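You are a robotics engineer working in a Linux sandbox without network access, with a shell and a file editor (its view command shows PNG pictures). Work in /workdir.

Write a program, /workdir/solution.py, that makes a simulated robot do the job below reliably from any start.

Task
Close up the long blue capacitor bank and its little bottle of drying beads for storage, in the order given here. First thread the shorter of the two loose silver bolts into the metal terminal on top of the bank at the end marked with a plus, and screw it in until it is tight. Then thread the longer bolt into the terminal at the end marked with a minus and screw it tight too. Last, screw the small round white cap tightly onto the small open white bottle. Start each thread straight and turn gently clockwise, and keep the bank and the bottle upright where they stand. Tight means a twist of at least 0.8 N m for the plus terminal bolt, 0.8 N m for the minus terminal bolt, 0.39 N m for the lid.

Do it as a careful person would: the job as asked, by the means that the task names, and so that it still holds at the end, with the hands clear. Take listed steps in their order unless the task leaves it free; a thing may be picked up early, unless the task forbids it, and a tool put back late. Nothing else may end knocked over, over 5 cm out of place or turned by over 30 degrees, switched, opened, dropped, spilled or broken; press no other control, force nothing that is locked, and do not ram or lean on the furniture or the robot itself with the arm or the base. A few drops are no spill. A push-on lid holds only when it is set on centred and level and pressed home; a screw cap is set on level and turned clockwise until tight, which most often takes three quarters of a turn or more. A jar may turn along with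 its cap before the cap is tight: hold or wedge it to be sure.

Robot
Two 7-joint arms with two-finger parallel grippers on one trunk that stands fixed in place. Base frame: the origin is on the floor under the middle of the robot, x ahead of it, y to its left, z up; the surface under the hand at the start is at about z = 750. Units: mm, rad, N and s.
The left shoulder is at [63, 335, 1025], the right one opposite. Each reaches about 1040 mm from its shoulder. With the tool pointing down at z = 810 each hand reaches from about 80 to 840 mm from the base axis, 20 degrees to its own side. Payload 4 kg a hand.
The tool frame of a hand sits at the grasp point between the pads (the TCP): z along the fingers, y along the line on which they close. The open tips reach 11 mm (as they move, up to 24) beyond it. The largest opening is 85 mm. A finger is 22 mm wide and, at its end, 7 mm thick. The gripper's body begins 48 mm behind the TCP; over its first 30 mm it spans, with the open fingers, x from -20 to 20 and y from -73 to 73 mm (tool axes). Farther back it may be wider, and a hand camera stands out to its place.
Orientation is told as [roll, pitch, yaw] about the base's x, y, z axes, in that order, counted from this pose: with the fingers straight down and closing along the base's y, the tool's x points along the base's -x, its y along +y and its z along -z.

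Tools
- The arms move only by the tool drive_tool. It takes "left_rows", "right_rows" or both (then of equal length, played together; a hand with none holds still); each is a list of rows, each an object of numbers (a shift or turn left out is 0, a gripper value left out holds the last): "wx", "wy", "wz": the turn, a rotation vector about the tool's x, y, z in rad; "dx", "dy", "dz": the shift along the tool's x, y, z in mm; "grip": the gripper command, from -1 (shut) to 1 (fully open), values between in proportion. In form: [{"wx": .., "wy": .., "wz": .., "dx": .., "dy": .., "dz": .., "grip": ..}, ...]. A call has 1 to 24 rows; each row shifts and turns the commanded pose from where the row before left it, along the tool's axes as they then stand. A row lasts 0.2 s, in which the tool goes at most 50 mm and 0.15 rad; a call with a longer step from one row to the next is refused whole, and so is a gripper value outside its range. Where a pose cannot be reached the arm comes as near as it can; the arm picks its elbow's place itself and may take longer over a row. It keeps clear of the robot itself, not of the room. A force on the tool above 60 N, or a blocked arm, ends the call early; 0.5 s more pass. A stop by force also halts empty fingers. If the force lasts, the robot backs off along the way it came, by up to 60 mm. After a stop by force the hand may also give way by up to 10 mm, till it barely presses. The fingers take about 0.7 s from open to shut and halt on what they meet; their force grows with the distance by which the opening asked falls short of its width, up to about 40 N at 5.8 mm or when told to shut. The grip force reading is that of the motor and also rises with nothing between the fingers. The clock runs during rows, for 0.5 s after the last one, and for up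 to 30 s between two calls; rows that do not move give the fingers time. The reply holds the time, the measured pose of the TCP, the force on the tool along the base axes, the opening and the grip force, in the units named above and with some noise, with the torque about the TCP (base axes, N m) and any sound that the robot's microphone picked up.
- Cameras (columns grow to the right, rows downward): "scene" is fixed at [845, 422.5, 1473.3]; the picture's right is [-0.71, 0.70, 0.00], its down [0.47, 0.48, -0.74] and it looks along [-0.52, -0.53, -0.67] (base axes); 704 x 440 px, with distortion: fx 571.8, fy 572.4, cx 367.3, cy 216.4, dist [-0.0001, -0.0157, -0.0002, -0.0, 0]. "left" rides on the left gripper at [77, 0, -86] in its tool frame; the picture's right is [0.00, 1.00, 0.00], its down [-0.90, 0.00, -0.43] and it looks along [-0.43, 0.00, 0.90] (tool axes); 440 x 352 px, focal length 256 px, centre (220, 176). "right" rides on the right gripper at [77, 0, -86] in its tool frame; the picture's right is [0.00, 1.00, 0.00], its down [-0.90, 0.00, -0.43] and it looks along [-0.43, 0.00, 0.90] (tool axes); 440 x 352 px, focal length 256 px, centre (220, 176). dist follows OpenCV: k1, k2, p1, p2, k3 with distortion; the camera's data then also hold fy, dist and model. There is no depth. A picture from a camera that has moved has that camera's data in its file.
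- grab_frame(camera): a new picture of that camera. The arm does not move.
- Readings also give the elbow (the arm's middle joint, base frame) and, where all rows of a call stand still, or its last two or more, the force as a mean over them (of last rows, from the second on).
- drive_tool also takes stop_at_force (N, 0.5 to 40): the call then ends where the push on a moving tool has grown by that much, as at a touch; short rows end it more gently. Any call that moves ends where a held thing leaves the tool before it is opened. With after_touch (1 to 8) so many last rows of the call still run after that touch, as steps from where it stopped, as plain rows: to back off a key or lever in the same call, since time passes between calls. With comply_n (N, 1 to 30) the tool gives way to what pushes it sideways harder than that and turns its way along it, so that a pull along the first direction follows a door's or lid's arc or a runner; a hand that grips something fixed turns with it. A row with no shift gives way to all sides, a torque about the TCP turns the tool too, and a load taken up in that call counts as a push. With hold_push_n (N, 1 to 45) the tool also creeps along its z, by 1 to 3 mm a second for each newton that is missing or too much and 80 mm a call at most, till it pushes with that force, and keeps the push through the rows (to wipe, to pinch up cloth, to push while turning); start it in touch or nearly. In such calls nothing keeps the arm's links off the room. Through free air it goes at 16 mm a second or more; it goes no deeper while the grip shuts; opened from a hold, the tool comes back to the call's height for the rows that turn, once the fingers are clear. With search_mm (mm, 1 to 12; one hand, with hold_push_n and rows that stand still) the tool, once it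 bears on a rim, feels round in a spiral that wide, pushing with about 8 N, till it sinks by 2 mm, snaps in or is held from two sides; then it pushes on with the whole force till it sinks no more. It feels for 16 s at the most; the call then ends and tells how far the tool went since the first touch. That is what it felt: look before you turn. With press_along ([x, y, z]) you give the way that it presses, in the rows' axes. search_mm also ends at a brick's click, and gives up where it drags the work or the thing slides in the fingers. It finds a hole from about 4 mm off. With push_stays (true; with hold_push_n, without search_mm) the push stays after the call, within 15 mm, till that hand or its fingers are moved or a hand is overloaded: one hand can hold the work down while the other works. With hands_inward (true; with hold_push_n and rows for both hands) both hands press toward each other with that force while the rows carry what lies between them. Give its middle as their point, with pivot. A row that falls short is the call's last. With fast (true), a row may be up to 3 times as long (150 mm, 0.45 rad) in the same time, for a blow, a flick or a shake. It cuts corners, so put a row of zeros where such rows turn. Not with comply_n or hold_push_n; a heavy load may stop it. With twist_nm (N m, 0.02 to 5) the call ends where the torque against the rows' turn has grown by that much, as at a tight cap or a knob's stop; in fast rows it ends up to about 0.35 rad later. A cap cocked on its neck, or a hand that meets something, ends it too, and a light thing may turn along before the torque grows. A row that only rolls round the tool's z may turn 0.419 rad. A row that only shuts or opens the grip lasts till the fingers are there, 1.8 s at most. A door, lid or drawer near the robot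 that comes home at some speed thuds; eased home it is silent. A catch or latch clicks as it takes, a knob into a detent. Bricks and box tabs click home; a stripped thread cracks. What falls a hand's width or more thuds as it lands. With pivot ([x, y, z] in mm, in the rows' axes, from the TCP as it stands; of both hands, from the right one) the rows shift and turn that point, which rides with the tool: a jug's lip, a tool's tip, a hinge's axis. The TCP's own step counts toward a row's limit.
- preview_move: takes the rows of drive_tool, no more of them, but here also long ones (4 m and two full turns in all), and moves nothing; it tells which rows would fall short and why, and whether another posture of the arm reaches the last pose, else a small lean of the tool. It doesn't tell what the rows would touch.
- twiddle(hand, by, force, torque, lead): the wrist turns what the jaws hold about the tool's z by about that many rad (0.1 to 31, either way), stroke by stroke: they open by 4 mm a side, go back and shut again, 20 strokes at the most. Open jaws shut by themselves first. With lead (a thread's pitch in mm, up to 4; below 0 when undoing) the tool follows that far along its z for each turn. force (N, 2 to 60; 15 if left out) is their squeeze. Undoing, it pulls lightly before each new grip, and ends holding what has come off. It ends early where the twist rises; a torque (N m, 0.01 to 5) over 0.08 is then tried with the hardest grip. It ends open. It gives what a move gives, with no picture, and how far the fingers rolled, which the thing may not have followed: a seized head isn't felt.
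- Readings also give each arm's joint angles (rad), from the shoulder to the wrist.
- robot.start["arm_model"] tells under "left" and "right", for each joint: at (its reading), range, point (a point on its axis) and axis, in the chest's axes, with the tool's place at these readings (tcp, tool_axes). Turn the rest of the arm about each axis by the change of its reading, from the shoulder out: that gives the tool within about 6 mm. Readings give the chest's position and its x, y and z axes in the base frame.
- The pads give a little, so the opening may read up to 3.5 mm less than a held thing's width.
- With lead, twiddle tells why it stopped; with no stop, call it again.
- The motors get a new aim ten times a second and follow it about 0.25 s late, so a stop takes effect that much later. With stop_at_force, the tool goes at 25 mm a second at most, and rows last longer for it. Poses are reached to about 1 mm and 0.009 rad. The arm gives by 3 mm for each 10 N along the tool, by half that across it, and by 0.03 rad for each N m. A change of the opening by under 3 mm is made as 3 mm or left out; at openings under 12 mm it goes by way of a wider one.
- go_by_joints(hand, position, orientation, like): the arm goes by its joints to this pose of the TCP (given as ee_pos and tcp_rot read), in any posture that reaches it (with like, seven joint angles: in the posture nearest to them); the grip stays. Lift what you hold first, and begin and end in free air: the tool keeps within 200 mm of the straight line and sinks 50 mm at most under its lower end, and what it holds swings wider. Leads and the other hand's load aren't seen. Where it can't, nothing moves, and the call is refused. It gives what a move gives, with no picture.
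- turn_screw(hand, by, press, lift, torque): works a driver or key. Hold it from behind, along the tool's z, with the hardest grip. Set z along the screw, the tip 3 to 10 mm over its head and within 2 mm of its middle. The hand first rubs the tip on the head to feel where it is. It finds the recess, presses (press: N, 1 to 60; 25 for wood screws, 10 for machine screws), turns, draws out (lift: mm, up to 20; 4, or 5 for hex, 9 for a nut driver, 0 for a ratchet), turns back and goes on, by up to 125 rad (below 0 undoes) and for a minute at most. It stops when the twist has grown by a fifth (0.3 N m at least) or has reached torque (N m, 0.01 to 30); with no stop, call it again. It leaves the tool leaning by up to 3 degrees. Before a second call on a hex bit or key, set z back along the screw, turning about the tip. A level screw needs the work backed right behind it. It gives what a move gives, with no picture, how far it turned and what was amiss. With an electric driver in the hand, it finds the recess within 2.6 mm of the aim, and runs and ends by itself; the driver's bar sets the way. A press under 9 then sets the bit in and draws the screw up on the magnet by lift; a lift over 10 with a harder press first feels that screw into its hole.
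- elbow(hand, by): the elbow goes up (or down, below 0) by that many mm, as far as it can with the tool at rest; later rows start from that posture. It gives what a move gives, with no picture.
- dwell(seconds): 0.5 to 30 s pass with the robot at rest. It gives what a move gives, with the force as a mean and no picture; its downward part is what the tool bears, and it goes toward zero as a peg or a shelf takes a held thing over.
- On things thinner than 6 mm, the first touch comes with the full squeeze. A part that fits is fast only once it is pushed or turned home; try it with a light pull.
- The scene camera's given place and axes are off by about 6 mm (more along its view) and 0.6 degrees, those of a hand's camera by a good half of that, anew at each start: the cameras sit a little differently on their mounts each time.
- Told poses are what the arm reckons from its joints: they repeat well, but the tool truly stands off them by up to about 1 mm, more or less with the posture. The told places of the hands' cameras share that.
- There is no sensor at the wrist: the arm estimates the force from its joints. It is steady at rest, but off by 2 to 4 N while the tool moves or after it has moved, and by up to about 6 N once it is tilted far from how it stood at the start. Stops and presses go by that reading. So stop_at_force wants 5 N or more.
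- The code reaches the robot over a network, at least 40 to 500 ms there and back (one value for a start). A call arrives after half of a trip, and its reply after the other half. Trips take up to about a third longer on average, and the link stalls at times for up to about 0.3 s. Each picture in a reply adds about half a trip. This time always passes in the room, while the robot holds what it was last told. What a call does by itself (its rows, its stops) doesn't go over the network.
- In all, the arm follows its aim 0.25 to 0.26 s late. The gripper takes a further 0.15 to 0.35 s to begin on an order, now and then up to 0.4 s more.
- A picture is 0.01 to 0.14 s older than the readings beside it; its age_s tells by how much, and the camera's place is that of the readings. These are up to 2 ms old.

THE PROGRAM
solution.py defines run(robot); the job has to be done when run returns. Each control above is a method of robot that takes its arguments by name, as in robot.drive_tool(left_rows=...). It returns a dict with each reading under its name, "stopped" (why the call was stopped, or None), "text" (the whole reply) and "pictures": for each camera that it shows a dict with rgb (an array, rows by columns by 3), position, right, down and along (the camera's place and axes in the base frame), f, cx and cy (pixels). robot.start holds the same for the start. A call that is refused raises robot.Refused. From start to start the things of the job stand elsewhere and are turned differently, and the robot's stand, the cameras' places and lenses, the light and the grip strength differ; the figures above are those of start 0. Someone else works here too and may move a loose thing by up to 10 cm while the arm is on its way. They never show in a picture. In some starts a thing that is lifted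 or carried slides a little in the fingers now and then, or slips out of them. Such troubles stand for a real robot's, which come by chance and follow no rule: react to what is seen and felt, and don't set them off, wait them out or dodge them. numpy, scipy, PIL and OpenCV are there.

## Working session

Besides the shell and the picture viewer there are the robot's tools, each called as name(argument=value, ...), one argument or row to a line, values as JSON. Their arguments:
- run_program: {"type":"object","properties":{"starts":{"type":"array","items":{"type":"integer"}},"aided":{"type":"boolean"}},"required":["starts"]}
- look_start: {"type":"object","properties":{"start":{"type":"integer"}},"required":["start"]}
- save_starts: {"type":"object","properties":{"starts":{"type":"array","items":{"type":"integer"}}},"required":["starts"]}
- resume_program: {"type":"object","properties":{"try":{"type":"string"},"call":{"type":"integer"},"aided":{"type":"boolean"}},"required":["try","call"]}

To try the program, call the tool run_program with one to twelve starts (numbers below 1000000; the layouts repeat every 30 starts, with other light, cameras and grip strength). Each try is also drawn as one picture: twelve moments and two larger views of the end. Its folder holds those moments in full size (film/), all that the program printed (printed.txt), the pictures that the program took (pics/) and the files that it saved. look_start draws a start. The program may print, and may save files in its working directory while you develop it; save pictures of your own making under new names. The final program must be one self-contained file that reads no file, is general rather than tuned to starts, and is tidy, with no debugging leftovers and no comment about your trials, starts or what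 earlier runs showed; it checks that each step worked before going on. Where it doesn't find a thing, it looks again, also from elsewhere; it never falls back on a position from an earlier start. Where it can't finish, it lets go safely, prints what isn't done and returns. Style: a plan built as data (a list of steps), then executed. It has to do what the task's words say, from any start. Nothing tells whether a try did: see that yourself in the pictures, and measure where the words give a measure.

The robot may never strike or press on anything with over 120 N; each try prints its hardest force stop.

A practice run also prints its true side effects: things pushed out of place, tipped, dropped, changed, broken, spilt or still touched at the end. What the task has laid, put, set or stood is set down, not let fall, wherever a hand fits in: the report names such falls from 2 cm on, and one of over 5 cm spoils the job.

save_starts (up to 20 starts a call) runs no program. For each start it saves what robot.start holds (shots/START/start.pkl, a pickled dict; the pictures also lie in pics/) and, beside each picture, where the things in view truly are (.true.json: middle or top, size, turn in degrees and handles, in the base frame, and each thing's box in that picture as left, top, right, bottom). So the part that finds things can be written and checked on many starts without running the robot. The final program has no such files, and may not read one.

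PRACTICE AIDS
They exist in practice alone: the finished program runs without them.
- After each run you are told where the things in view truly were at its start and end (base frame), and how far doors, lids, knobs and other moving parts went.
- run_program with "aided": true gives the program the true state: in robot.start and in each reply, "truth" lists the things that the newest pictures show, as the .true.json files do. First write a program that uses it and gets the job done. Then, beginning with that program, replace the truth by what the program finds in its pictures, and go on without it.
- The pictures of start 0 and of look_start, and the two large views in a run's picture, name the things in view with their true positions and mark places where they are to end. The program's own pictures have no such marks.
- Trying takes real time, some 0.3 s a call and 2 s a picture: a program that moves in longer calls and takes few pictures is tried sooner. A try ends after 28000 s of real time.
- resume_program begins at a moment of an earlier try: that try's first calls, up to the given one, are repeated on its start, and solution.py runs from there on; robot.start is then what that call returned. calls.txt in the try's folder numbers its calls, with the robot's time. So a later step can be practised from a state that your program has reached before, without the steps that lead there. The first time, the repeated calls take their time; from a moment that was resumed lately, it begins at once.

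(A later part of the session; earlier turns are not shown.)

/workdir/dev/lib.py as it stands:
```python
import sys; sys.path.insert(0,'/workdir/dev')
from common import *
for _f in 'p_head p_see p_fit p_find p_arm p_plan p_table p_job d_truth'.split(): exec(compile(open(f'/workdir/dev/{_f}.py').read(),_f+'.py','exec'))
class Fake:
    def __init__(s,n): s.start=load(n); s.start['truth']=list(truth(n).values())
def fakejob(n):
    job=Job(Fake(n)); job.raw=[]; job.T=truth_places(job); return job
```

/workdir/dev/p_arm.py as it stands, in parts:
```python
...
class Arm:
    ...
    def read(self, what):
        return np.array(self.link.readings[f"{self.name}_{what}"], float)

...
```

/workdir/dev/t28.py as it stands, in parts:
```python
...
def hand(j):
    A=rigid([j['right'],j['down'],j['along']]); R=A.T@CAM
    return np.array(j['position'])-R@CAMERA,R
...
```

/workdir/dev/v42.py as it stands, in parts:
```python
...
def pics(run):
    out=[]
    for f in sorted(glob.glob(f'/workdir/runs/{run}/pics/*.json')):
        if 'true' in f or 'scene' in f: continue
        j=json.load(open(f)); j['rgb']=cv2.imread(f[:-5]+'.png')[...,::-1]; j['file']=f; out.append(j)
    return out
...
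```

```bash
cd /workdir/dev; cat p_arm.py p_plan.py p_table.py d_truth.py
```

```text
BODY_BALLS = np.array(
    [(0, 51, -62, 17), (0, -51, -62, 17), (0, 0, -62, 20), (0, 0, -125, 42), (80, 0, -100, 24), (0, 0, -175, 46), (55, 0, -160, 30)]
    + [(43 * np.cos(t), 43 * np.sin(t), -92, 11) for t in np.arange(12) * np.pi / 6])
JOINT_FREEDOM = np.array([1, 1, 0.1, 1, 1, 1, 1])


def off_line(points, start, end):
    """Level offset of points from the line between start and end."""
    along, offset = np.subtract(end, start)[:2], points[..., :2] - start[:2]
    return offset - np.clip(offset @ along / (along @ along + 1e-9), 0, 1)[..., None] * along


def beside(points, start, end):
    return np.linalg.norm(off_line(points, start, end), axis=-1)


def clearance(balls, posts, table=True):
    """Least gap between balls (x, y, z, radius) and upright posts and walls or the table."""
    gap = balls[..., 2] - (TABLE if table else -np.inf)
    for start, end, radius, top in posts:
        out, above = beside(balls, start, end) - radius, balls[..., 2] - top
        gap = np.minimum(gap, np.where((out > 0) & (above > 0), np.hypot(out, above), np.maximum(out, above)))
    return (gap - balls[..., 3]).min(-1)


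def hand_balls(position, axes, opening):
    """Balls that fill the hand: first four for the fingers, then the body with its camera."""
    fingers = [(0, side * (opening / 2 + out), z, 11) for side in (1, -1) for out, z in [(-2, 8), (19, -23)]]
    balls = np.r_[fingers, BODY_BALLS]
    centres = position[..., None, :] + balls[:, :3] @ np.swapaxes(axes, -1, -2)
    return np.concatenate([centres, np.broadcast_to(balls[:, 3:], centres.shape[:-1] + (1,))], -1)


def roll_pitch_yaw(axes):
    return Rotation.from_matrix(axes @ np.diag([-1.0, 1.0, -1.0])).as_euler("xyz").tolist()


def row(shift=(0, 0, 0), rotation=(0, 0, 0)):
    return dict(zip(("dx", "dy", "dz", "wx", "wy", "wz"), map(float, (*shift, *rotation))))


def grip_row(opening):
    return {"grip": float(np.clip(opening / 42.5 - 1, -1, 1))}


class Link:
    """The line to the robot, with the newest readings."""

    def __init__(self, robot):
        self.robot, self.readings = robot, robot.start

    def call(self, tool, **arguments):
        try:
            self.readings = getattr(self.robot, tool)(**arguments)
        except self.robot.Refused as reason:
            raise Setback(f"the robot refused: {reason}") from reason
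        return self.readings

    def drive(self, rows, **options):
        """Play rows ({arm: rows}); tells whether the call was stopped early."""
        count = max(map(len, rows.values()))
        for first in range(0, count, 24):
            part = {f"{arm.name}_rows": (own + [{}] * (count - len(own)))[first:first + 24] for arm, own in rows.items()}
            if self.call("drive_tool", **part, **options)["stopped"]:
                return True
        return False


class Arm:
    """One arm with its joint model, its gripper and its camera."""

    def __init__(self, link, name):
        self.link, self.name, self.camera_error, self.load = link, name, np.zeros(6), None
        start = link.robot.start
        model, chest, axes = start["arm_model"][name], np.array(start["chest position"]), np.array(start["chest axes"])
        self.rest, self.limits = np.array(model["at"]), np.array(model["range"]).T
        self.pivots, self.hinges = np.array(model["point"]) @ axes + chest, np.array(model["axis"]) @ axes
        self.rest_tcp, self.rest_axes = np.array(model["tcp"]) @ axes + chest, rigid(np.array(model["tool_axes"]) @ axes).T
        self.shoulder, self.spin = self.pivots[1], np.sign(self.hinges[6] @ self.rest_axes[:, 2])
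        berth = np.array([480.0, 1.75 * self.shoulder[1], SWING_HEIGHT])
        self.berth = berth, pointing(self.facing(berth))

    def read(self, what):
        return np.array(self.link.readings[f"{self.name}_{what}"], float)

    @property
    def position(self):
        return self.read("ee_pos")

    @property
    def axes(self):
        return Rotation.from_euler("xyz", self.read("tcp_rot")).as_matrix() @ np.diag([-1.0, 1.0, -1.0])

    @property
    def opening(self):
        return float(self.read("opening"))

    @property
    def hanging(self):
        """How far a held thing may reach below the fingertips, should it slide."""
        return self.load.hanging if self.load else 0.0

    def still_holds(self):
        return self.load is not None and self.opening > self.load.width - 5

    def check_load(self):
        if self.load and not self.still_holds():
            raise Setback(f"the {self.load.name} slipped from the fingers")

    def view(self):
        return View(self.link.robot.grab_frame(camera=self.name)["pictures"][self.name], self.camera_error)

    @property
    def angle(self):
        """The bearing of the camera's side of the hand."""
        return bearing(np.cross(self.axes[:, 1], -UP))

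    def twist(self, point):
        """The clockwise torque that the hand puts on what it holds, about the upright line through point."""
        return self.read("wrist_torque")[2] + np.cross(self.position - point, self.read("contact_force"))[2] / 1000

    def facing(self, point):
        return bearing(point - self.shoulder)

    def ease(self, position, axes):
        """Zero for a pose out of reach, else about one: less if the arm has to stretch or fold far."""
        stretch = np.linalg.norm(position - WRIST_BACK * axes[..., 2] - self.shoulder, axis=-1)
        return ramp(stretch, STRETCH[0], 300) * (stretch < STRETCH[1]) * (1 - 0.1 * ramp(stretch, 450, STRETCH[1]))

    def frames(self, joints):
        """TCP, tool axes, joint pivots and joint hinges for each row of joint angles."""
        rotation, shift, pivots, hinges = np.eye(3)[None], np.zeros((len(joints), 3)), [], []
        for pivot, hinge, angles in zip(self.pivots, self.hinges, (joints - self.rest).T):
            pivots.append(rotation @ pivot + shift)
            rotation = rotation @ turn(np.outer(angles, hinge))
            hinges.append(rotation @ hinge)
            shift = pivots[-1] - rotation @ pivot
        return rotation @ self.rest_tcp + shift, rotation @ self.rest_axes, np.stack(pivots, 1), np.stack(hinges, 1)

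    def solve(self, positions, axes, joints, rounds=40):
        """Joint angles that reach the poses from the given ones, and which of them do."""
        for _ in range(rounds):
            tcp, tool, pivots, hinges = self.frames(joints)
            error = np.c_[(positions - tcp) / 400, turn_of(axes @ np.swapaxes(tool, 1, 2))]
            moves = np.concatenate([np.cross(hinges, tcp[:, None] - pivots) / 400, hinges], -1) * JOINT_FREEDOM[:, None]
            step = (moves @ np.linalg.solve(np.swapaxes(moves, 1, 2) @ moves + 0.002 * np.eye(6), error[..., None]))[..., 0]
            step /= np.maximum(abs(step).max(1, keepdims=True) / 0.4, 1)
            joints = np.clip(joints + step * JOINT_FREEDOM, self.limits[0] + 0.04, self.limits[1] - 0.04)
        return joints, abs(error).max(1) < 0.004

    def follow(self, poses, scatter):
        """Joint angles along a series of poses, sought from a raised elbow, and which series are reached."""
        position, axes = poses[0]
        joints = scatter + [0, 0.6, 0, 1.6, 0, 0.6, 0]
        facing = self.facing(position - WRIST_BACK * axes[..., 2])
        joints[:, 0] -= self.spin * facing
        joints[:, 6] -= self.spin * wrap(bearing(np.cross(axes[..., 1], -UP)) - facing)
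        series, reached = [], True
        for pose in poses:
            joints, there = self.solve(*pose, joints)
            reached = reached & there & (abs(joints - series[-1]).max(1) < 1.8 if series else True)
            series.append(joints)
        return series, reached

    def slack(self, series):
        return np.min([np.minimum(joints - self.limits[0], self.limits[1] - joints).min(1) for joints in series], 0)

    def link_balls(self, joints):
        """Balls that fill the upper arm, the forearm and the wrist."""
        pivots = self.frames(joints)[2]
        centres = np.stack([pivots[:, i] + share * (pivots[:, j] - pivots[:, i])
                            for i, j, count in ((1, 3, 6), (3, 5, 5), (5, 6, 3)) for share in np.arange(count) / count][3:], 1)
        return np.concatenate([centres, np.full(centres.shape[:-1] + (1,), 50.0)], -1)

    def rows_to(self, position, axes, step=40.0):
        """Rows for a straight move; the wrist rolls the way that its last joint allows."""
        start, now = self.position, self.axes
        change = now.T @ axes
        roll = np.arctan2(change[1, 0] - change[0, 1], change[0, 0] + change[1, 1])
        swing = turn_of(change @ turn(-roll * UP))
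        last = self.read("joint angles")[6] + self.spin * (roll - now[2, 2] * wrap(self.facing(position) - self.facing(start)))
        roll += self.spin * (wrap(last) - last)
        count = int(max(np.linalg.norm(position - start) / step, np.hypot(roll, np.linalg.norm(swing)) / 0.14)) + 1
        path = [now @ turn(swing * i / count) @ turn(roll * UP * i / count) for i in range(count + 1)]
        return [row(a.T @ (position - start) / count, turn_of(a.T @ b)) for a, b in zip(path, path[1:])]

    def rows_about(self, point, angle, sink=0.0, step=0.14):
        """Rows that turn the tool clockwise about the upright line through point."""
        count = int(abs(angle) / step) + 1
        offset = self.position - point
        shift = turn(-angle / count * UP) @ offset - offset - sink / count * UP
        return [row(shift @ self.axes, -angle / count * UP @ self.axes)] * count

    def drive(self, rows, **options):
        return self.link.drive({self: rows}, **options)

    def move(self, position, axes=None, step=40.0, within=None, **options):
        """Go straight to a pose; with within, correct until the TCP is that near."""
        axes = self.axes if axes is None else axes
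        for _ in range(4):
            if self.drive(self.rows_to(position, axes, step) + [{}], **options):
                raise Setback(f"the {self.name} hand was {self.link.readings['stopped']}")
            miss = np.linalg.norm(self.position - position)
            if miss < (within or 4.0):
                break
        if miss > 8:
            raise OutOfReach(f"the {self.name} hand cannot reach {np.round(position)}")

    def touch_down(self, most, force=5.0):
        """Go down until the fingertips, or what they hold, meet something."""
        self.check_load()
        touched = self.drive([row(-UP @ self.axes)] * int(most), stop_at_force=force)
        self.check_load()
        if not touched:
            raise Setback(f"the {self.name} hand met nothing on its way down")

    def rise(self, height):
        count = int(height / 10) + 1
        self.drive([row(height / count * UP @ self.axes)] * count + [{}])

    def grip(self, opening):
        self.drive([grip_row(opening), {}, {}])
        return self.opening

    def take(self, what, width, tolerance=2.5):
        if abs(self.grip(0) - width) > tolerance:
            raise Setback(f"the {self.name} hand missed the {what}")

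    def let_go(self):
        held, self.load = self.load, None
        if held or self.read("grasp_force") > 5 or self.opening < 5:
            self.grip(self.opening + 14)

    def swing_to(self, position, axes, joints):
        """Change over to a planned posture in free air; tells whether the robot did."""
        try:
            self.link.call("go_by_joints", hand=self.name, position=position.tolist(),
                           orientation=roll_pitch_yaw(axes), like=joints.tolist())
        except Setback:
            return False
        return np.linalg.norm(self.position - position) < 15

    def swing_upright(self, position, axes):
        """Go to a pose in free air with the elbow raised, where all joints have room."""
        joints = self.follow([(position[None], axes[None])], np.zeros((1, 7)))[0][0][0]
        if abs(joints - self.read("joint angles")).max() < 0.9 or not self.swing_to(position, axes, joints):
            self.move(position, axes)

@dataclasses.dataclass
class Load:
    """A thing in the fingers: its centre is told in the tool's axes, and righting turns these so that it hangs upright."""

    name: str
    width: float
    hanging: float
    origin: tuple
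    centre: np.ndarray
    righting: np.ndarray


Reach = collections.namedtuple("Reach", "merit arm offset axes dip depth")
Lean = collections.namedtuple("Lean", "dip stroke favour")
Hold = collections.namedtuple("Hold", "dip past low swing opening passing")
Turning = collections.namedtuple("Turning", "first stroke dip favour")
Stance = collections.namedtuple("Stance", "merit holder turner hold angle joints turning gateway")

HAND_COLUMN = np.array([(0, 0, 0, 40), (0, 0, 100, 105), (0, 0, 200, 70), (0, 0, WRIST_BACK, 60)])
LEANS = [Lean(QUARTER, np.pi, 1.0)] + [Lean(QUARTER - lean, 2 * np.pi / 3, 0.9 - 0.5 * lean) for lean in (0.15, 0.3, 0.45, 0.6)]
GRIP_DEPTHS = [(24.0, 1.0), (16.0, 0.5), (8.0, 0.2)]
WASHER_HOLDS = [(Hold(dip=np.radians(10), past=6.0, low=BANK_TOP + 1, swing=swing, opening=40.0, passing=TABLE + 200), liking)
                for swing, liking in [(0.46, 1.0), (0.37, 0.2), (0.25, 0.04)]]
BOTTLE_HOLD = Hold(dip=np.radians(10), past=10.0, low=TABLE + 27, swing=0.0, opening=51.0, passing=TABLE + 230)
WASHER_WAYS = [(hold, [Turning(first, hold.swing, dip, favour * liking) for first in (QUARTER, -QUARTER)
                       for dip, favour in [(QUARTER, 1.0), (QUARTER - 0.1, 0.5)]]) for hold, liking in WASHER_HOLDS]
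CAP_TURNINGS = [Turning(first, stroke, QUARTER, favour * (1 - 0.1 * abs(first - stroke / 2)))
                for stroke, favour in [(QUARTER, 1.0), (QUARTER / 2, 0.6)]
                for first in np.linspace(stroke - 2.2, 2.2, 9)]


def side_pose(point, angle, hold, back=0.0, lift=0.0):
    """Pose of a nearly level hand whose lowest pad corner lies a little past the axis at point."""
    axes = pointing(angle, hold.dip)
    corner = at_height(point, hold.low + lift) + (hold.past - back) * heading(angle)
    return corner - axes @ [-PAD_HALF_WIDTH, 0, FINGERTIP], axes


def tips_at(point, angle, dip=QUARTER):
    """Pose of a hand from above whose shut fingertips are at point."""
    axes = pointing(angle, dip)
    return point - FINGERTIP * axes[..., 2], axes


def gap_between(balls, others):
    offsets = balls[..., :, None, :3] - others[..., None, :, :3]
    return (np.linalg.norm(offsets, axis=-1) - balls[..., :, None, 3] - others[..., None, :, 3]).min((-1, -2))


def reach_down(arm, posts, place, rise, depth, dip, opening):
    """The roomiest way to bring the pads, to a depth, round a point that is rise above place, with place in sight."""
    aside = np.radians(np.arange(-150, 151, 10))
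    axes = pointing(arm.facing(place) + aside, dip)
    offsets = rise * UP + (depth - FINGERTIP) * axes[..., 2]
    room = clearance(hand_balls(place + offsets, axes, opening), posts, table=False)
    sight_line = place + np.linspace(0, 1, 9)[:, None] * (offsets + axes @ CAMERA + (depth + 15) * UP)[:, None]
< truncated lines 306-367 >
..., 9)) * 30 / np.pi).astype(int) % 60
                upper = np.r_[upper_links[swept[4]], upper_hand[swept[4]]]
                between = min(gap_between(links, upper).min(), gap_between(hand, upper_links[swept[4]]))
                total = merit * passage * turning.favour * ease[swept].min() * ramp(between, 0, 70) * liking(angle)
                found.append(Stance(total, holder, turner, hold, angle, joints, turning, spot))
    return sorted((stance for stance in found if stance.merit > 0.002), key=lambda stance: -stance.merit)


class Table:
    """What is known of the things on the table, and how the arms get about among them and look at them."""

    def __init__(self, robot):
        self.link = Link(robot)
        self.arms = Arm(self.link, "left"), Arm(self.link, "right")
        self.places, self.mounted, self.lost, self.clutter, self.pictures = {}, {}, {}, [], []
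        self.surveys, self.bottle_lie = 0, 0.0

    def other(self, arm):
        return self.arms[arm is self.arms[0]]

    def posts(self, without=()):
        """What stands on the table, as upright posts and walls: start, end, radius, top."""
        sizes = {name: (WASHER_RADIUS, length - WASHER_UP) for name, length in BOLT_LENGTH.items()}
        sizes.update(cap=(CAP_RADIUS, 0.0), bottle=(BOTTLE_AXES[0], 10.0))
        places = {**self.places, **{name: self.places[base] + WASHER_UP * UP for name, base in self.mounted.items()}}
        posts = [(places[name], places[name], radius, places[name][2] + rise)
                 for name, (radius, rise) in sizes.items() if name in places and name not in without]
        if "plus" in places:
            unseen = max(BOLT_LENGTH.get(name, 0.0) for name in ["bank", *self.lost])
            posts.append((places["plus"], places["minus"], BANK_RADIUS, TERMINAL_Z + unseen))
        return posts + ([] if "clutter" in without else [(point, point, 8.0, TABLE + 110) for point in self.clutter])

    def floor(self, start, end):
        """The lowest TCP height at which an empty upright hand passes from start to end."""
        path = np.linspace(start, end, 20)
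        tops = [top for a, b, radius, top in self.posts() if beside(path, a, b).min() < radius + 110]
        return max(tops + [TABLE + 70 if "plus" in self.places else TERMINAL_Z]) + FINGERTIP + 12

    def travel(self, arm, position, axes, **options):
        """Up, across and down."""
        height = self.floor(arm.position, position) + arm.hanging
        if arm.position[2] < height - 3:
            arm.move(at_height(arm.position, height))
        if position[2] < height - 3:
            arm.move(at_height(position, height), axes)
        arm.move(position, axes, **options)

    def park(self, arm):
        if apart(arm.position, arm.berth[0]) > 20:
            with contextlib.suppress(OutOfReach):
                self.travel(arm, *arm.berth)
            arm.swing_upright(*arm.berth)

    def views(self):
        return [View(picture, arm.camera_error) for arm, picture in self.pictures]

    def look(self, arm):
        """A new view, kept for the search for things."""
        view = arm.view()
        self.pictures.append((arm, view.picture))
        return view

    def look_closely(self, point, slant, arm=None):
        """Two views of point from just above it, from either side; beside the bank they run along its wall."""
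        arm = arm or min(self.arms, key=lambda arm: apart(arm.shoulder, point))
        self.park(self.other(arm))
        away, views = off_line(point, self.places["plus"], self.places["minus"]), []
        angle = bearing(away) if BANK_RADIUS < np.linalg.norm(away) < 160 else arm.facing(point)
        height = self.floor(point, point) + 25
        for side in (-1, 1):
            axes = pointing(angle + side * QUARTER)
            place = at_height(point + (slant * (height - CAMERA[2] - point[2]) - CAMERA[0]) * axes[:, 0], height)
            place += min(0, FARTHEST_LOOK - apart(place, arm.shoulder)) * heading(arm.facing(place))
            with contextlib.suppress(OutOfReach):
                self.travel(arm, place, axes)
            views.append(self.look(arm))
        return views

    def survey(self):
        """Take pictures from high above; each further survey takes them from other places."""
        self.pictures = []
        if not self.surveys:
            for arm in self.arms:
                self.pictures.append((arm, self.link.robot.start["pictures"][arm.name]))
                arm.swing_upright(*arm.berth)
        shift = min(self.surveys, 1) * heading(2.4 * self.surveys)
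        self.surveys += 1
        for arm, outlooks in zip(self.arms, OUTLOOKS):
            self.park(self.other(arm))
            for x, y, degrees in outlooks:
                with contextlib.suppress(OutOfReach):
                    self.travel(arm, [x, y, SWING_HEIGHT + 10] + 40 * shift, pointing(np.radians(degrees) + 0.5 * shift[1]))
                self.look(arm)

    def find_cap(self):
        """Find the cap on the table or, once it has been handled, on the bottle."""
        views = self.views()
        score, place = max(candidates(views, "cap") + [(0.0, None)], key=by_score)
        say("  cap", score, place)  #D
        if score > 0.35:
            self.places["cap"] = place
            self.mounted.pop("cap", None)
            self.lost.pop("cap", None)
        elif "cap" not in self.mounted:
            if "bottle" not in self.places or support(views, "capped bottle", at_height(self.places["bottle"], CAPPED_Z)) < 0.25:
                raise Setback("the cap is not to be seen")
            self.mounted["cap"] = "bottle"

    def calibrate(self, hand):
        """Find how a hand's camera sits on its mount by looking at the cap from six sides."""
        arm = self.arms[hand == "right"]
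        self.park(self.other(arm))
        cap, views, centres = self.places["cap"], [], []
        for side, back, aside, rise in [(1, 60, 0, 120), (1, 10, -60, 0), (1, 10, 60, 0), (-1, 10, -60, 0), (-1, 10, 60, 0), (-1, 60, 0, 120)]:
            axes = pointing(arm.facing(cap) + side * QUARTER)
            self.travel(arm, at_height(cap - axes @ [back, aside, 0], self.floor(cap, cap) + rise), axes)
            views.append(self.look(arm))
            centres.append(sight(views[-1], "cap", cap, 25, CAP_RADIUS))
        error, cap, misfit = mount_error(views, centres)
        say("CAL", hand, error * [1, 1, 1, 1000, 1000, 1000], cap, misfit)  #D
        if misfit > 1.0:
            raise Setback("the sightings of the cap disagree")
        arm.camera_error, self.places["cap"] = error, cap

    def find_bank(self):
        """Find both terminals; once their signs are known, each keeps the name of the nearer old place."""
        views, known = self.views(), [self.places[end] for end in ("plus", "minus") if end in self.places]
        found = candidates(views, "terminal") + (candidates(views, "washer") if known else [])
        say("  bank", [(round(float(s), 2), p.round().tolist()) for s, p in found if s > 0.12])  #D
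        pairs = [(one * two, a, b) for one, a in found for two, b in found
                 if min(one, two) > 0.15 and abs(apart(a, b) - TERMINAL_SPAN) < 8
                 and (not known or apart(a, known[0]) < apart(b, known[0]))]
        if pairs:
            ends = max(pairs, key=by_score)[1:]
            if not known or max(map(apart, ends, known)) > 4:
                self.places["plus"], self.places["minus"] = (at_height(end, TERMINAL_Z) for end in ends)
        elif not any(score > 0.3 and apart(place, end) < 4 for score, place in found for end in known):
            raise Setback("the bank's terminals are not to be seen")

    def read_signs(self):
        ends = [self.places["plus"], self.places["minus"]]
        bars = [cross_bar(self.look_closely(end, 0.55), end, other) for end, other in (ends, ends[::-1])]
        say("  signs", np.array(bars))  #D
        if max(bars) < 0.35 or min(bars) > 0.5 * max(bars):
            raise Setback("the signs on the bank cannot be told apart")
        self.places["plus"], self.places["minus"] = ends if bars[0] > bars[1] else ends[::-1]

    def find_bottle(self):
        """Try the likeliest spots, and the bottle's last known place."""
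        views, capped = self.views(), "cap" in self.mounted
        found = [bottle_match(views, place, capped) for place in spots(views, "capped bottle" if capped else "bottle")]
        say("  bottles", sorted([(round(float(s), 2), p[:2].round().tolist()) for s, p, _ in found], reverse=True)[:3])  #D
        likely = [place for score, place, _ in sorted(found, key=by_score, reverse=True)[:3] if score > 0.1]
        if not any(map(self.bottle_at, likely + [place for name, place in self.places.items() if name == "bottle"])):
            raise Setback("the bottle is not to be seen")

    def bottle_at(self, place):
        """Look from close by whether the bottle is at place; if so, note where and how it stands."""
        score, mouth, lie = bottle_match(self.look_closely(place, STEEP), place, "cap" in self.mounted)
        say("  bottle", place, score, mouth, np.degrees(lie))  #D
        if score > 0.35:
            self.places["bottle"], self.bottle_lie = mouth, lie
        return score > 0.35

    def look_where_lost(self, name):
        """Take pictures on both sides of where a thing left the fingers."""
        if name in self.lost:
            across = np.cross(UP, unit(self.places["plus"] - self.places["minus"]))
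            for side in (-70, 70):
                self.look_closely(at_height(self.lost[name], TABLE) + side * across, SLANT)

    def bolt_spots(self, views):
        """Where to try for a bolt, likeliest first: whether upright, the points under it, and how far round them."""
        along_bank = [at_height(point, BANK_TOP) for point in np.linspace(self.places["plus"], self.places["minus"], 8)]
        yield True, [at_height(place, TABLE) for place in spots(views, "bolt")], 8
        if self.lost:
            yield True, along_bank, 25

    def find_bolt(self, bolt):
        """Find a bolt by its outline, and make sure from close by that it is not the one of the other length."""
        if bolt in self.mounted:
            return
        self.places.pop(bolt, None)
        self.look_where_lost(bolt)
        views, length = self.views(), BOLT_LENGTH[bolt]
        taken = [self.places[self.mounted.get(name, name)] for name in ("cap", "bottle", *self.mounted)]
        for upright, feet, search in self.bolt_spots(views):
            found = sorted((bolt_match(views, foot, length, upright, search) for foot in feet), key=by_score, reverse=True)
            for score, foot, _ in [match for match in found if all(apart(match[1], place) > 22 for place in taken)][:3]:
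                if score > 0.11:
                    close = self.look_closely(foot, SLANT)
                    matches = {name: bolt_match(close, foot, size, upright) for name, size in BOLT_LENGTH.items()}
                    say("  " + bolt, upright, score, foot, {k: round(float(v[0]), 2) for k, v in matches.items()})  #D
                    score, foot, axis = matches.pop(bolt)
                    if score > max(0.26, 0.06 + matches.popitem()[1][0]):
                        self.places[bolt] = foot + WASHER_UP * UP
                        self.lost.pop(bolt, None)
                        return
        raise Setback(f"the {bolt} is not to be seen")

    def find_clutter(self):
        points = other_things(self.views(), self.places.get("cap", self.places["bottle"]))
        for start, end, radius, _ in self.posts(["clutter"]):
            points = points[beside(points, start, end) > radius + 42]
        self.clutter = list(points)
        say("  clutter", len(points), {k: v.round(1).tolist() for k, v in self.places.items()})  #D
import pickle
LOG=open('log.txt','w') if __name__!='lib' else None
def truth_places(job):
    T={}
    for t in job.link.robot.start.get('truth',[]): T[t['name']]=t
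    for o in job.raw:
        for t in o.get('truth',[]): T[t['name']]=t
    b=T['supercapacitor bank']; u=heading(np.radians(b['yaw'])); c=np.array(b['centre'])
    job.places={'plus':at_height(c-159.2*u,893),'minus':at_height(c+166.8*u,893),'short bolt':at_height(T['plus terminal bolt']['centre'],759.3),'long bolt':at_height(T['minus terminal bolt']['centre'],759.3),'cap':at_height(T['lid']['centre'],762),'bottle':at_height(T['silica gel bottle']['centre'],814)}
    return T
def hook(job,robot):
    job.raw=[]; g=robot.grab_frame
    class P:
        def __getattr__(s,k): return getattr(robot,k)
        def grab_frame(s,camera):
            o=g(camera=camera); job.raw.append(o); return o
    job.link.robot=P()
    c=job.link.call; f=open('trace.txt','w')
    def call(tool,**k):
        o=c(tool,**k)
        for h in ('left','right'):
            if h+'_rows' in k or k.get('hand')==h:
                print(o['t'],tool[:5],h[0],len(k.get(h+'_rows',[])),o[h+'_ee_pos'],np.round(np.degrees(o[h+'_tcp_rot'])).astype(int).tolist(),np.round(o[h+'_joint angles'],1).tolist(),'el',np.round(o[h+'_elbow']).astype(int).tolist(),'F',o[h+'_contact_force'],o[h+'_opening'],(o['stopped'] or '')[:90],extra(o) or '',file=f,flush=True)
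        return o
    job.link.call=call
def st(arm,tag): say(tag,arm.position,'yaw',np.degrees(arm.read('tcp_rot')),'F',arm.read('contact_force'),'T',arm.read('wrist_torque'),arm.opening,(arm.link.readings['stopped'] or '')[:20], extra(arm.link.readings))
def extra(o): return [l for l in o['text'].split('\n') if l and not l.startswith(('stops so far','left_','right_','chest','t:','left joints allow','right joints allow','stopped'))]
def tr(job,cam,*names):
    o=job.link.robot.grab_frame(camera=cam)
    for t in o.get('truth',[]):
        if any(n in t['name'] for n in names): say('      truth',t['name'],t['centre'],t.get('yaw'),t.get('tilt'))
def verbose(job,*arms):
    c=job.link.call
    def call(tool,**k):
        o=c(tool,**k)
        for a in arms: st(a,'    . '+a.name[0])
        return o
    job.link.call=call

def say(*a):
    print(*[np.round(x, 2).tolist() if isinstance(x, np.ndarray) else round(float(x), 2) if isinstance(x, float) else x for x in a], file=LOG, flush=True)
def yaws(job, arm):
    if 'truth' not in job.link.robot.start: return np.zeros(5)
    names=['plus terminal bolt','minus terminal bolt','supercapacitor bank','lid','silica gel bottle']
    T={t['name']:t for t in job.link.robot.grab_frame(camera=arm.name).get('truth',[])}
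    return np.array([T[n]['yaw'] if n in T else np.nan for n in names])

SHOTS=[]
def keep(job,arm,label,**more):
    o=job.link.robot.grab_frame(camera=arm.name); p=dict(o['pictures'][arm.name])
    p['png']=cv2.imencode('.png',np.asarray(p.pop('rgb')))[1]
    T={t['name']:t for t in o.get('truth',[])}
    SHOTS.append(dict(label=label,picture=p,error=arm.camera_error,position=arm.position,axes=arm.axes,truth=T,arm=arm.name,centre=arm.load and arm.load.centre,**more))
    pickle.dump(SHOTS,open('data.pkl','wb'))
    return T
```

```bash
cd /workdir/runs; for s in 193 195; do echo == $s; grep -E "pushed|swing|truth|touch slid|SETBACK|pulled|turned" 046_start$s/log.txt | cut -c1-150 | head -50; done; for s in 196 212; do grep -E "sight|rim:|cap top" 046_start$s/log.txt | cut -c1-150; done; ls 046_start196 046_start196/pics | head -60
```

```text
== 193
pushed -10.35
      truth plus terminal bolt [339.0, -168.0, 942.0] -103.0 14
  touch slid -0.8 [341.1, -177.0, 937.2] yaw [-0.23, 0.29, -61.59] F [-0.3, -0.2, 2.9] T [-0.2, -0.07, -0.14] 16.1 stopped in row 20 (r []
  swing 13.29 -0.46
      truth plus terminal bolt [340.0, -172.0, 919.0] -103.0 14
  touch slid 0.3 [342.2, -176.6, 937.6] yaw [-0.52, -13.41, -61.48] F [1.4, 0.5, 3.1] T [-0.14, 0.23, -0.09] 16.1 stopped in row 16 (r []
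  swing -2.29 0.0
      truth plus terminal bolt [342.0, -176.0, 919.0] -102.0 0
  turned [341.5, -176.7, 936.9] yaw [-0.8, -13.58, 118.83] F [0.8, 5.0, 2.5] T [-0.24, -0.3, -0.17] 16.1  []
  pulled [340.4, -178.9, 937.1] yaw [-0.23, -13.12, 118.49] F [4.5, 1.3, -18.1] T [-0.46, 0.12, -0.05] 16.1  []
pushed -17.12
      truth minus terminal bolt [670.0, -178.0, 952.0] -112.0 14
  touch slid -1.1 [665.4, -185.3, 951.8] yaw [-0.11, 34.49, -106.57] F [1.2, 0.9, 4.2] T [-0.46, 0.35, -0.1] 16.3 stopped in row 21 (r []
  swing 4.13 1.83
      truth minus terminal bolt [668.0, -179.0, 927.0] -112.0 14
  turned [665.1, -181.5, 946.5] yaw [-0.52, 34.72, 133.33] F [0.9, 2.7, 6.1] T [-0.03, 0.37, -0.3] 16.1  []
  pulled [664.6, -182.9, 952.5] yaw [-0.52, 34.72, 133.33] F [1.0, 1.2, 2.8] T [0.0, 0.38, -0.22] 16.1  []
  touch slid 0.1 [665.8, -184.7, 951.9] yaw [2.41, 30.19, -105.37] F [-0.4, 0.2, 3.2] T [-0.32, 0.14, -0.11] 16.1 stopped in row 20 (r []
  swing 11.92 -2.29
      truth minus terminal bolt [669.0, -178.0, 927.0] -111.0 14
  touch slid 0.9 [666.3, -184.1, 952.9] yaw [-0.17, 17.99, -106.11] F [1.8, 0.6, 0.7] T [-0.2, 0.19, -0.02] 16.1 stopped in row 15 (r []
  swing -0.46 1.38
      truth minus terminal bolt [667.0, -183.0, 927.0] -111.0 0
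  turned [666.1, -183.8, 952.5] yaw [-0.4, 17.7, 133.79] F [5.5, 1.5, 6.1] T [-0.19, 0.51, -0.24] 16.1  []
  pulled [665.5, -184.5, 952.3] yaw [-0.29, 17.7, 133.73] F [8.8, 0.5, -6.1] T [-0.02, 0.44, -0.24] 16.1  []
      truth silica gel bottle [306.0, 14.0, 782.0] -57.0 0
      truth lid [306.0, 14.0, 814.0] 52.0 0
      truth black box lid [626.0, -684.0, 813.0] 105.0 0
      truth disc case lid [628.0, -690.0, 760.0] None None
== 195
pushed 10.0
      truth plus terminal bolt [515.0, 22.0, 938.0] -174.0 14
  touch slid 2.4 [509.7, 27.9, 939.8] yaw [-0.11, 0.0, -50.59] F [1.5, -2.3, -0.7] T [0.1, 0.31, 0.21] 16.7 stopped in row 19 (r []
  swing 3.67 4.13
      truth plus terminal bolt [512.0, 25.0, 919.0] -173.0 14
  turned [508.0, 27.2, 940.0] yaw [-0.46, -0.29, 129.32] F [-1.1, -2.5, 5.9] T [0.3, 0.0, 0.12] 16.7  []
  pulled [507.3, 27.5, 946.0] yaw [-0.46, -0.17, 129.37] F [0.5, -2.8, 2.1] T [0.37, 0.08, -0.26] 16.7  []
  touch slid -0.6 [508.5, 28.3, 939.2] yaw [4.18, -3.84, -50.82] F [1.9, -1.7, 1.6] T [-0.02, 0.29, 0.2] 16.7 stopped in row 22 (r []
  swing -16.96 -4.13
      truth plus terminal bolt [513.0, 25.0, 919.0] -173.0 19
  touch slid 1.3 [510.2, 27.3, 940.4] yaw [-0.11, 13.29, -51.17] F [0.3, -2.7, 1.6] T [0.44, 0.18, -0.02] 16.7 stopped in row 17 (r []
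  swing 0.46 0.46
      truth plus terminal bolt [509.0, 28.0, 919.0] -175.0 0
  turned [508.6, 28.9, 939.7] yaw [-0.29, 13.41, 128.63] F [4.1, 0.3, 5.0] T [0.15, 0.32, 0.05] 16.7  []
  pulled [506.7, 28.3, 939.6] yaw [-0.11, 13.41, 128.57] F [1.1, 2.0, -11.9] T [0.16, 0.32, -0.12] 16.7  []
SETBACK the right hand was stopped in row 4 (right hand): the force on the tool changed by as much as was asked; the commanded pose now lies on the ro
      truth silica gel bottle [338.0, 441.0, 782.0] -24.0 0
      truth lid [338.0, 441.0, 814.0] 152.0 0
      truth black box lid [576.0, -584.0, 813.0] 105.0 0
      truth disc case lid [578.0, -590.0, 760.0] None None
  sight cap [372.48, 176.98, 762.0] off [9.2, 10.23] 1.0
  sight cap [370.73, 176.04, 762.0] off [7.45, 9.29] 1.0
  sight cap [373.54, 174.53, 762.0] off [10.26, 7.78] 1.0
  sight cap [368.58, 164.9, 762.0] off [5.29, -1.85] 0.95
  sight cap [366.5, 166.36, 762.0] off [3.22, -0.4] 1.0
  sight cap [367.11, 163.99, 762.0] off [3.82, -2.76] 1.0
  sight cap [365.53, 170.8, 762.0] off [-4.14, 0.39] 1.0
  sight cap [365.49, 167.7, 762.0] off [-4.18, -2.7] 1.0
  sight cap [366.72, 170.28, 762.0] off [-2.94, -0.13] 0.95
  sight cap [375.02, 175.79, 762.0] off [5.35, 5.38] 1.0
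  sight cap [374.22, 173.43, 762.0] off [4.56, 3.03] 0.98
  sight cap [376.41, 173.37, 762.0] off [6.74, 2.96] 1.0
  sight terminal [582.14, 86.97, 893.0] off [1.47, -0.01] 1.0
  sight terminal [580.87, 87.35, 893.0] off [-1.26, 0.38] 1.0
  sight washer [580.1, 87.5, 894.3] off [-0.77, 0.15] 0.74
  sight terminal [599.87, -239.02, 893.0] off [2.14, -0.45] 1.0
  sight cap [369.64, 170.49, 762.0] off [-0.36, 0.49] 0.93
  sight cap [369.86, 170.31, 762.0] off [0.22, -0.19] 0.83
  sight bottle [459.59, 497.28, 814.0] off [-0.76, 0.07] 0.83
  sight cap [460.02, 497.38, 887.61] off [-0.95, -0.09] 0.84
  cap top 820.6 off [ 0.1 -0. ] [459.9, 497.3, 834.4] yaw [0.0, 0.23, -157.11] F [-0.7, 0.7, -0.4] T [-0.11, -0.05, -0.06] 30.2 stopped in row 12 (l [
  sight cap [416.06, 175.79, 762.0] off [-5.17, 4.79] 1.0
  sight cap [416.85, 174.81, 762.0] off [-4.38, 3.82] 1.0
  sight cap [417.78, 175.71, 762.0] off [-3.45, 4.71] 1.0
  sight cap [422.34, 165.98, 762.0] off [1.12, -5.02] 1.0
  sight cap [421.15, 165.43, 762.0] off [-0.08, -5.57] 1.0
  sight cap [422.99, 164.94, 762.0] off [1.76, -6.05] 1.0
  sight cap [417.96, 172.5, 762.0] off [-1.57, 2.04] 1.0
  sight cap [418.87, 171.07, 762.0] off [-0.66, 0.61] 1.0
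  sight cap [419.28, 172.49, 762.0] off [-0.24, 2.03] 0.96
  sight cap [421.14, 169.96, 762.0] off [1.61, -0.5] 1.0
  sight cap [420.46, 168.45, 762.0] off [0.94, -2.01] 0.98
  sight cap [421.95, 168.7, 762.0] off [2.42, -1.76] 1.0
  sight terminal [573.93, 116.08, 893.0] off [-0.58, 0.61] 0.99
  sight terminal [574.63, 115.8, 893.0] off [0.69, -0.28] 0.93
  sight terminal [496.31, -200.73, 893.0] off [0.67, 0.11] 1.0
  sight terminal [496.22, -201.05, 893.0] off [-0.1, -0.31] 0.97
  sight washer [496.3, -201.68, 894.3] off [0.08, -0.63] 0.85
  sight cap [420.09, 170.43, 762.0] off [0.09, 0.43] 0.95
  sight cap [419.97, 170.35, 762.0] off [-0.12, -0.08] 0.77
  sight bottle [546.23, 227.87, 814.0] off [-0.46, 0.48] 0.99
  sight cap [546.05, 226.97, 888.0] off [-0.44, 0.0] 0.82
  cap top 820.4 off [-0.1 -0.7] [546.2, 226.8, 834.2] yaw [0.23, -0.29, 148.57] F [-0.2, 0.3, 0.1] T [-0.14, -0.08, 0.02] 30.3 stopped in row 10 (l []
046_start196:
calls.txt
film
film.png
log.txt
pics
printed.txt
solution.py
trace.txt

046_start196/pics:
000_left.json
000_left.png
000_right.json
000_right.png
000_scene.json
000_scene.png
006_left.json
006_left.png
009_left.json
009_left.png
011_left.json
011_left.png
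014_left.json
014_left.png
016_left.json
016_left.png
021_right.json
021_right.png
024_right.json
024_right.png
026_right.json
026_right.png
029_right.json
029_right.png
031_right.json
031_right.png
036_left.json
036_left.png
039_left.json
039_left.png
041_left.json
041_left.png
044_left.json
044_left.png
046_left.json
046_left.png
048_left.json
048_left.png
054_right.json
054_right.png
056_right.json
056_right.png
058_right.json
058_right.png
061_right.json
061_right.png
063_right.json
063_right.png
065_right.json
```

```bash
cd /workdir/dev; cat t28.py | head -60; cat v42.py; sed -n 100,112p ../runs/046_start192/calls.txt | cut -c1-200
```

```text
from v42 import *
import pickle,time
CAM=rigid(np.array([[0,1,0],[-0.9,0,-0.43],[-0.43,0,0.9]]))
def hand(j):
    A=rigid([j['right'],j['down'],j['along']]); R=A.T@CAM
    return np.array(j['position'])-R@CAMERA,R
def held_axis(views, flanges, forward, span, arc=1.5, prior=0.002, field='edges'):
    ahead, aside = np.meshgrid(np.arange(-60, 61) * 0.008, np.arange(-25, 26) * 0.008)
    side = np.cross(UP, forward)
    swing = ahead.reshape(-1, 1) * -side + aside.reshape(-1, 1) * forward
    rim = (WASHER_RADIUS * heading(bearing(forward) + np.linspace(-arc, arc, 31)) - span * UP) @ np.swapaxes(turn(swing), 1, 2)
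    edges = []
    for view, flange in zip(views, flanges):
        patch = Patch(view, flange - span * UP, 60, 0.4)
        rays = flange + rim - view.place
        flat = view.place + rays * (patch.points[0, 0, 2] - view.place[2]) / rays[..., 2:] - patch.points[0, 0]
        x, y = np.rint(flat[..., :2] / patch.step).astype(int).clip(0, len(patch.points) - 1).T
        along = np.gradient(flat[..., 0] + 1j * flat[..., 1], axis=1)
        edges.append((-getattr(patch,field)[y.T, x.T] * (abs(along) / along) ** 2).real)
    score = (np.min(edges, 0)+np.mean(edges,0)).mean(1)/2
    total = score - prior * np.degrees(np.linalg.norm(swing, axis=1))
    k=total.argmax()
    return score[k], np.degrees(ahead.flat[k]), np.degrees(aside.flat[k])
def span_of(name): return BOLT_LENGTH[name]-FLANGE_DOWN-WASHER_UP+0.8
if __name__=='__main__':
    for h in pickle.load(open('held.pkl','rb')):
        if h['name']=='cap': continue
        j=h['picture']; j['rgb']=cv2.imdecode(j['png'],1); v=View(j,h['error']); R=h['axes']
        slid=float(h['note'].split()[2]); slid=0 if h['run'].endswith('193') else slid
        if h['run'][-3:] in('192','195','197','215','217') : slid=prev+slid if last==(h['run'],h['name']) else slid
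        last=(h['run'],h['name']); prev=slid
        grip=h['position']+(FINGERTIP-h['depth'])*R[:,2]-slid*UP
        f=heading(bearing(np.cross(R[:,1],-UP)))
        print(h['run'][-3:],h['name'][:2],'%.0f'%np.degrees(np.arcsin(-R[2,2])),'%.2f %.1f %.1f'%held_axis([v],[grip],f,span_of(h['name'])),end=' | ')
    print()
    for s in (192,193,195,196,197,215,217):
        for sh in pickle.load(open(f'/workdir/runs/042_start{s}/data.pkl','rb')):
            j=sh['picture']; j['rgb']=cv2.imdecode(j['png'],1); v=View(j,sh['error'])
            name='long bolt' if sh['position'][2]+sh['washer'][2]-0<1e9 and (s!=192 or sh['position'][0]<500) else 'short bolt'
            print(s,name,'%.2f %.1f %.1f'%held_axis([v],[sh['position']+sh['washer']+(span_of(name)-0.8)*UP],heading(sh['angle']),span_of(name)))
    E=cal('042_start196')['right']; L=open('/workdir/runs/045_start196/log.txt').read().split('\n')
    for j,l in list(zip(pics('045_start196')[-64:],L))[:40]:
        t,R=hand(j); f=heading(bearing(np.cross(R[:,1],-UP)))
        print('%.2f %.1f %.1f'%held_axis([View(j,E)],[t-0.5*R[:,2]],f,span_of('long bolt')),'T',l.split(']')[1].split()[1],end=' | ')
from lib import *
import re
def pics(run):
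    out=[]
    for f in sorted(glob.glob(f'/workdir/runs/{run}/pics/*.json')):
        if 'true' in f or 'scene' in f: continue
        j=json.load(open(f)); j['rgb']=cv2.imread(f[:-5]+'.png')[...,::-1]; j['file']=f; out.append(j)
    return out
def cal(run):
    E={}
    for l in open(f'/workdir/runs/{run}/log.txt'):
        if l.startswith('CAL'): E[l.split()[1]]=np.array(eval(re.search(r'\[.*?\]',l).group()))/[1,1,1,1000,1000,1000]
    return E
def pickviews(run,p):
    E=cal(run); out=[]
    for j in pics(run):
        v=View(j,E['left' if 'left' in j['file'][-12:] else 'right'])
        if np.linalg.norm(v.place-p)<235 and v.sees(p,20): out.append(v)
    return out
if __name__=='__main__':
    ims=[]
    for run,p in (('039_start160',[430,-20,759.3]),('039_start172',[330,-20,759.3])):
        p=np.array(p,float)
        for v in pickviews(run,p):
            im=cv2.resize(Patch(v,p,45,0.4).rgb.astype(np.uint8),(300,300)); cv2.circle(im,(150,150),int(14/0.3),(0,255,0),1); ims.append(im)
            print(v.picture['file'][-22:],(v.place-p).round(),fit_outline(v,p,4,14),standing_match([v],p,68)[:2])
    cv2.imwrite('/tmp/a.png',np.hstack(ims)[...,::-1])
100 184.3 s drive_tool
101 184.4 s grab_frame
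102 187.0 s drive_tool
103 192.7 s drive_tool
104 192.8 s grab_frame
105 193.0 s grab_frame
106 198.5 s drive_tool
107 201.2 s drive_tool
108 202.2 s drive_tool
109 203.6 s drive_tool
110 209.1 s drive_tool
111 210.3 s drive_tool
112 210.4 s grab_frame
```

```bash
cd /workdir/dev; cat > v46.py <<'E'
from t28 import *
def cases(run):
    """swing pictures: a grab directly followed by another grab (the truth one)"""
    P=pics(run); num=lambda j:int(j['file'].split('/')[-1][:3]); N={num(j):j for j in P}
    L=open(f'/workdir/runs/{run}/log.txt').read().split('\n')
    sw=[(L[i-1],L[i],L[i+1]) for i,l in enumerate(L) if l.startswith('  swing')]
    js=[j for j in P if num(j)+1 in N and num(j)>70 and hand(j)[0][2]>900 and num(j)-1 not in N and (num(j)-3 in N or num(j)-4 in N or num(j)-5 in N or num(j)-6 in N)]
    out=[]
    for a,b,c in sw:
        pos=np.array(eval(re.search(r'\[.*?\]',a).group()))
        j=min(js,key=lambda j:np.linalg.norm(hand(j)[0]-pos))
        out.append((j,a,b,c,np.linalg.norm(hand(j)[0]-pos)))
    return out
if __name__=='__main__':
    ims=[]
    for s in (192,193,195,196,212,217):
        for j,a,b,c,d in cases(f'046_start{s}'):
            tilt=c.split()[-1]
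            im=cv2.resize(np.ascontiguousarray(j['rgb'][90:310,130:310]),None,fx=1.3,fy=1.3,interpolation=cv2.INTER_CUBIC)
            cv2.putText(im,f'{s} {b.split()[1]},{b.split()[2]} T{tilt}',(3,14),0,0.5,(255,255,0),1); ims.append(im); print(s,j['file'][-13:],round(d,1),b,tilt)
    while len(ims)%7: ims.append(0*ims[0])
    cv2.imwrite('/tmp/a.png',np.vstack([np.hstack(ims[i:i+7]) for i in range(0,len(ims),7)])[...,::-1])
E
python v46.py
```

```text
192 128_left.json 0.6   swing 3.67 3.67 15
192 128_left.json 0.6   swing -14.21 -5.5 15
192 154_left.json 0.7   swing -0.92 0.0 0
193 02_right.json 0.6   swing 13.29 -0.46 14
193 12_right.json 0.6   swing -2.29 0.0 0
193 51_right.json 0.7   swing 4.13 1.83 14
193 51_right.json 0.7   swing 11.92 -2.29 14
193 74_right.json 0.8   swing -0.46 1.38 0
195 10_right.json 0.9   swing 3.67 4.13 14
195 22_right.json 0.5   swing -16.96 -4.13 19
195 10_right.json 1.4   swing 0.46 0.46 0
196 02_right.json 0.7   swing -16.04 1.38 13
196 12_right.json 0.6   swing -4.13 0.46 0
212 68_right.json 326.6   swing 21.08 -4.58 15
212 68_right.json 0.5   swing -10.08 0.46 8
212 68_right.json 0.7   swing -0.92 0.0 0
217 73_right.json 3.1   swing -14.21 -0.0 15
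217 46_right.json 0.5   swing -0.0 4.13 7
217 73_right.json 3.2   swing -1.38 -0.0 15
217 73_right.json 0.9   swing -0.46 0.92 19
217 85_right.json 0.6   swing -2.75 4.13 25
```

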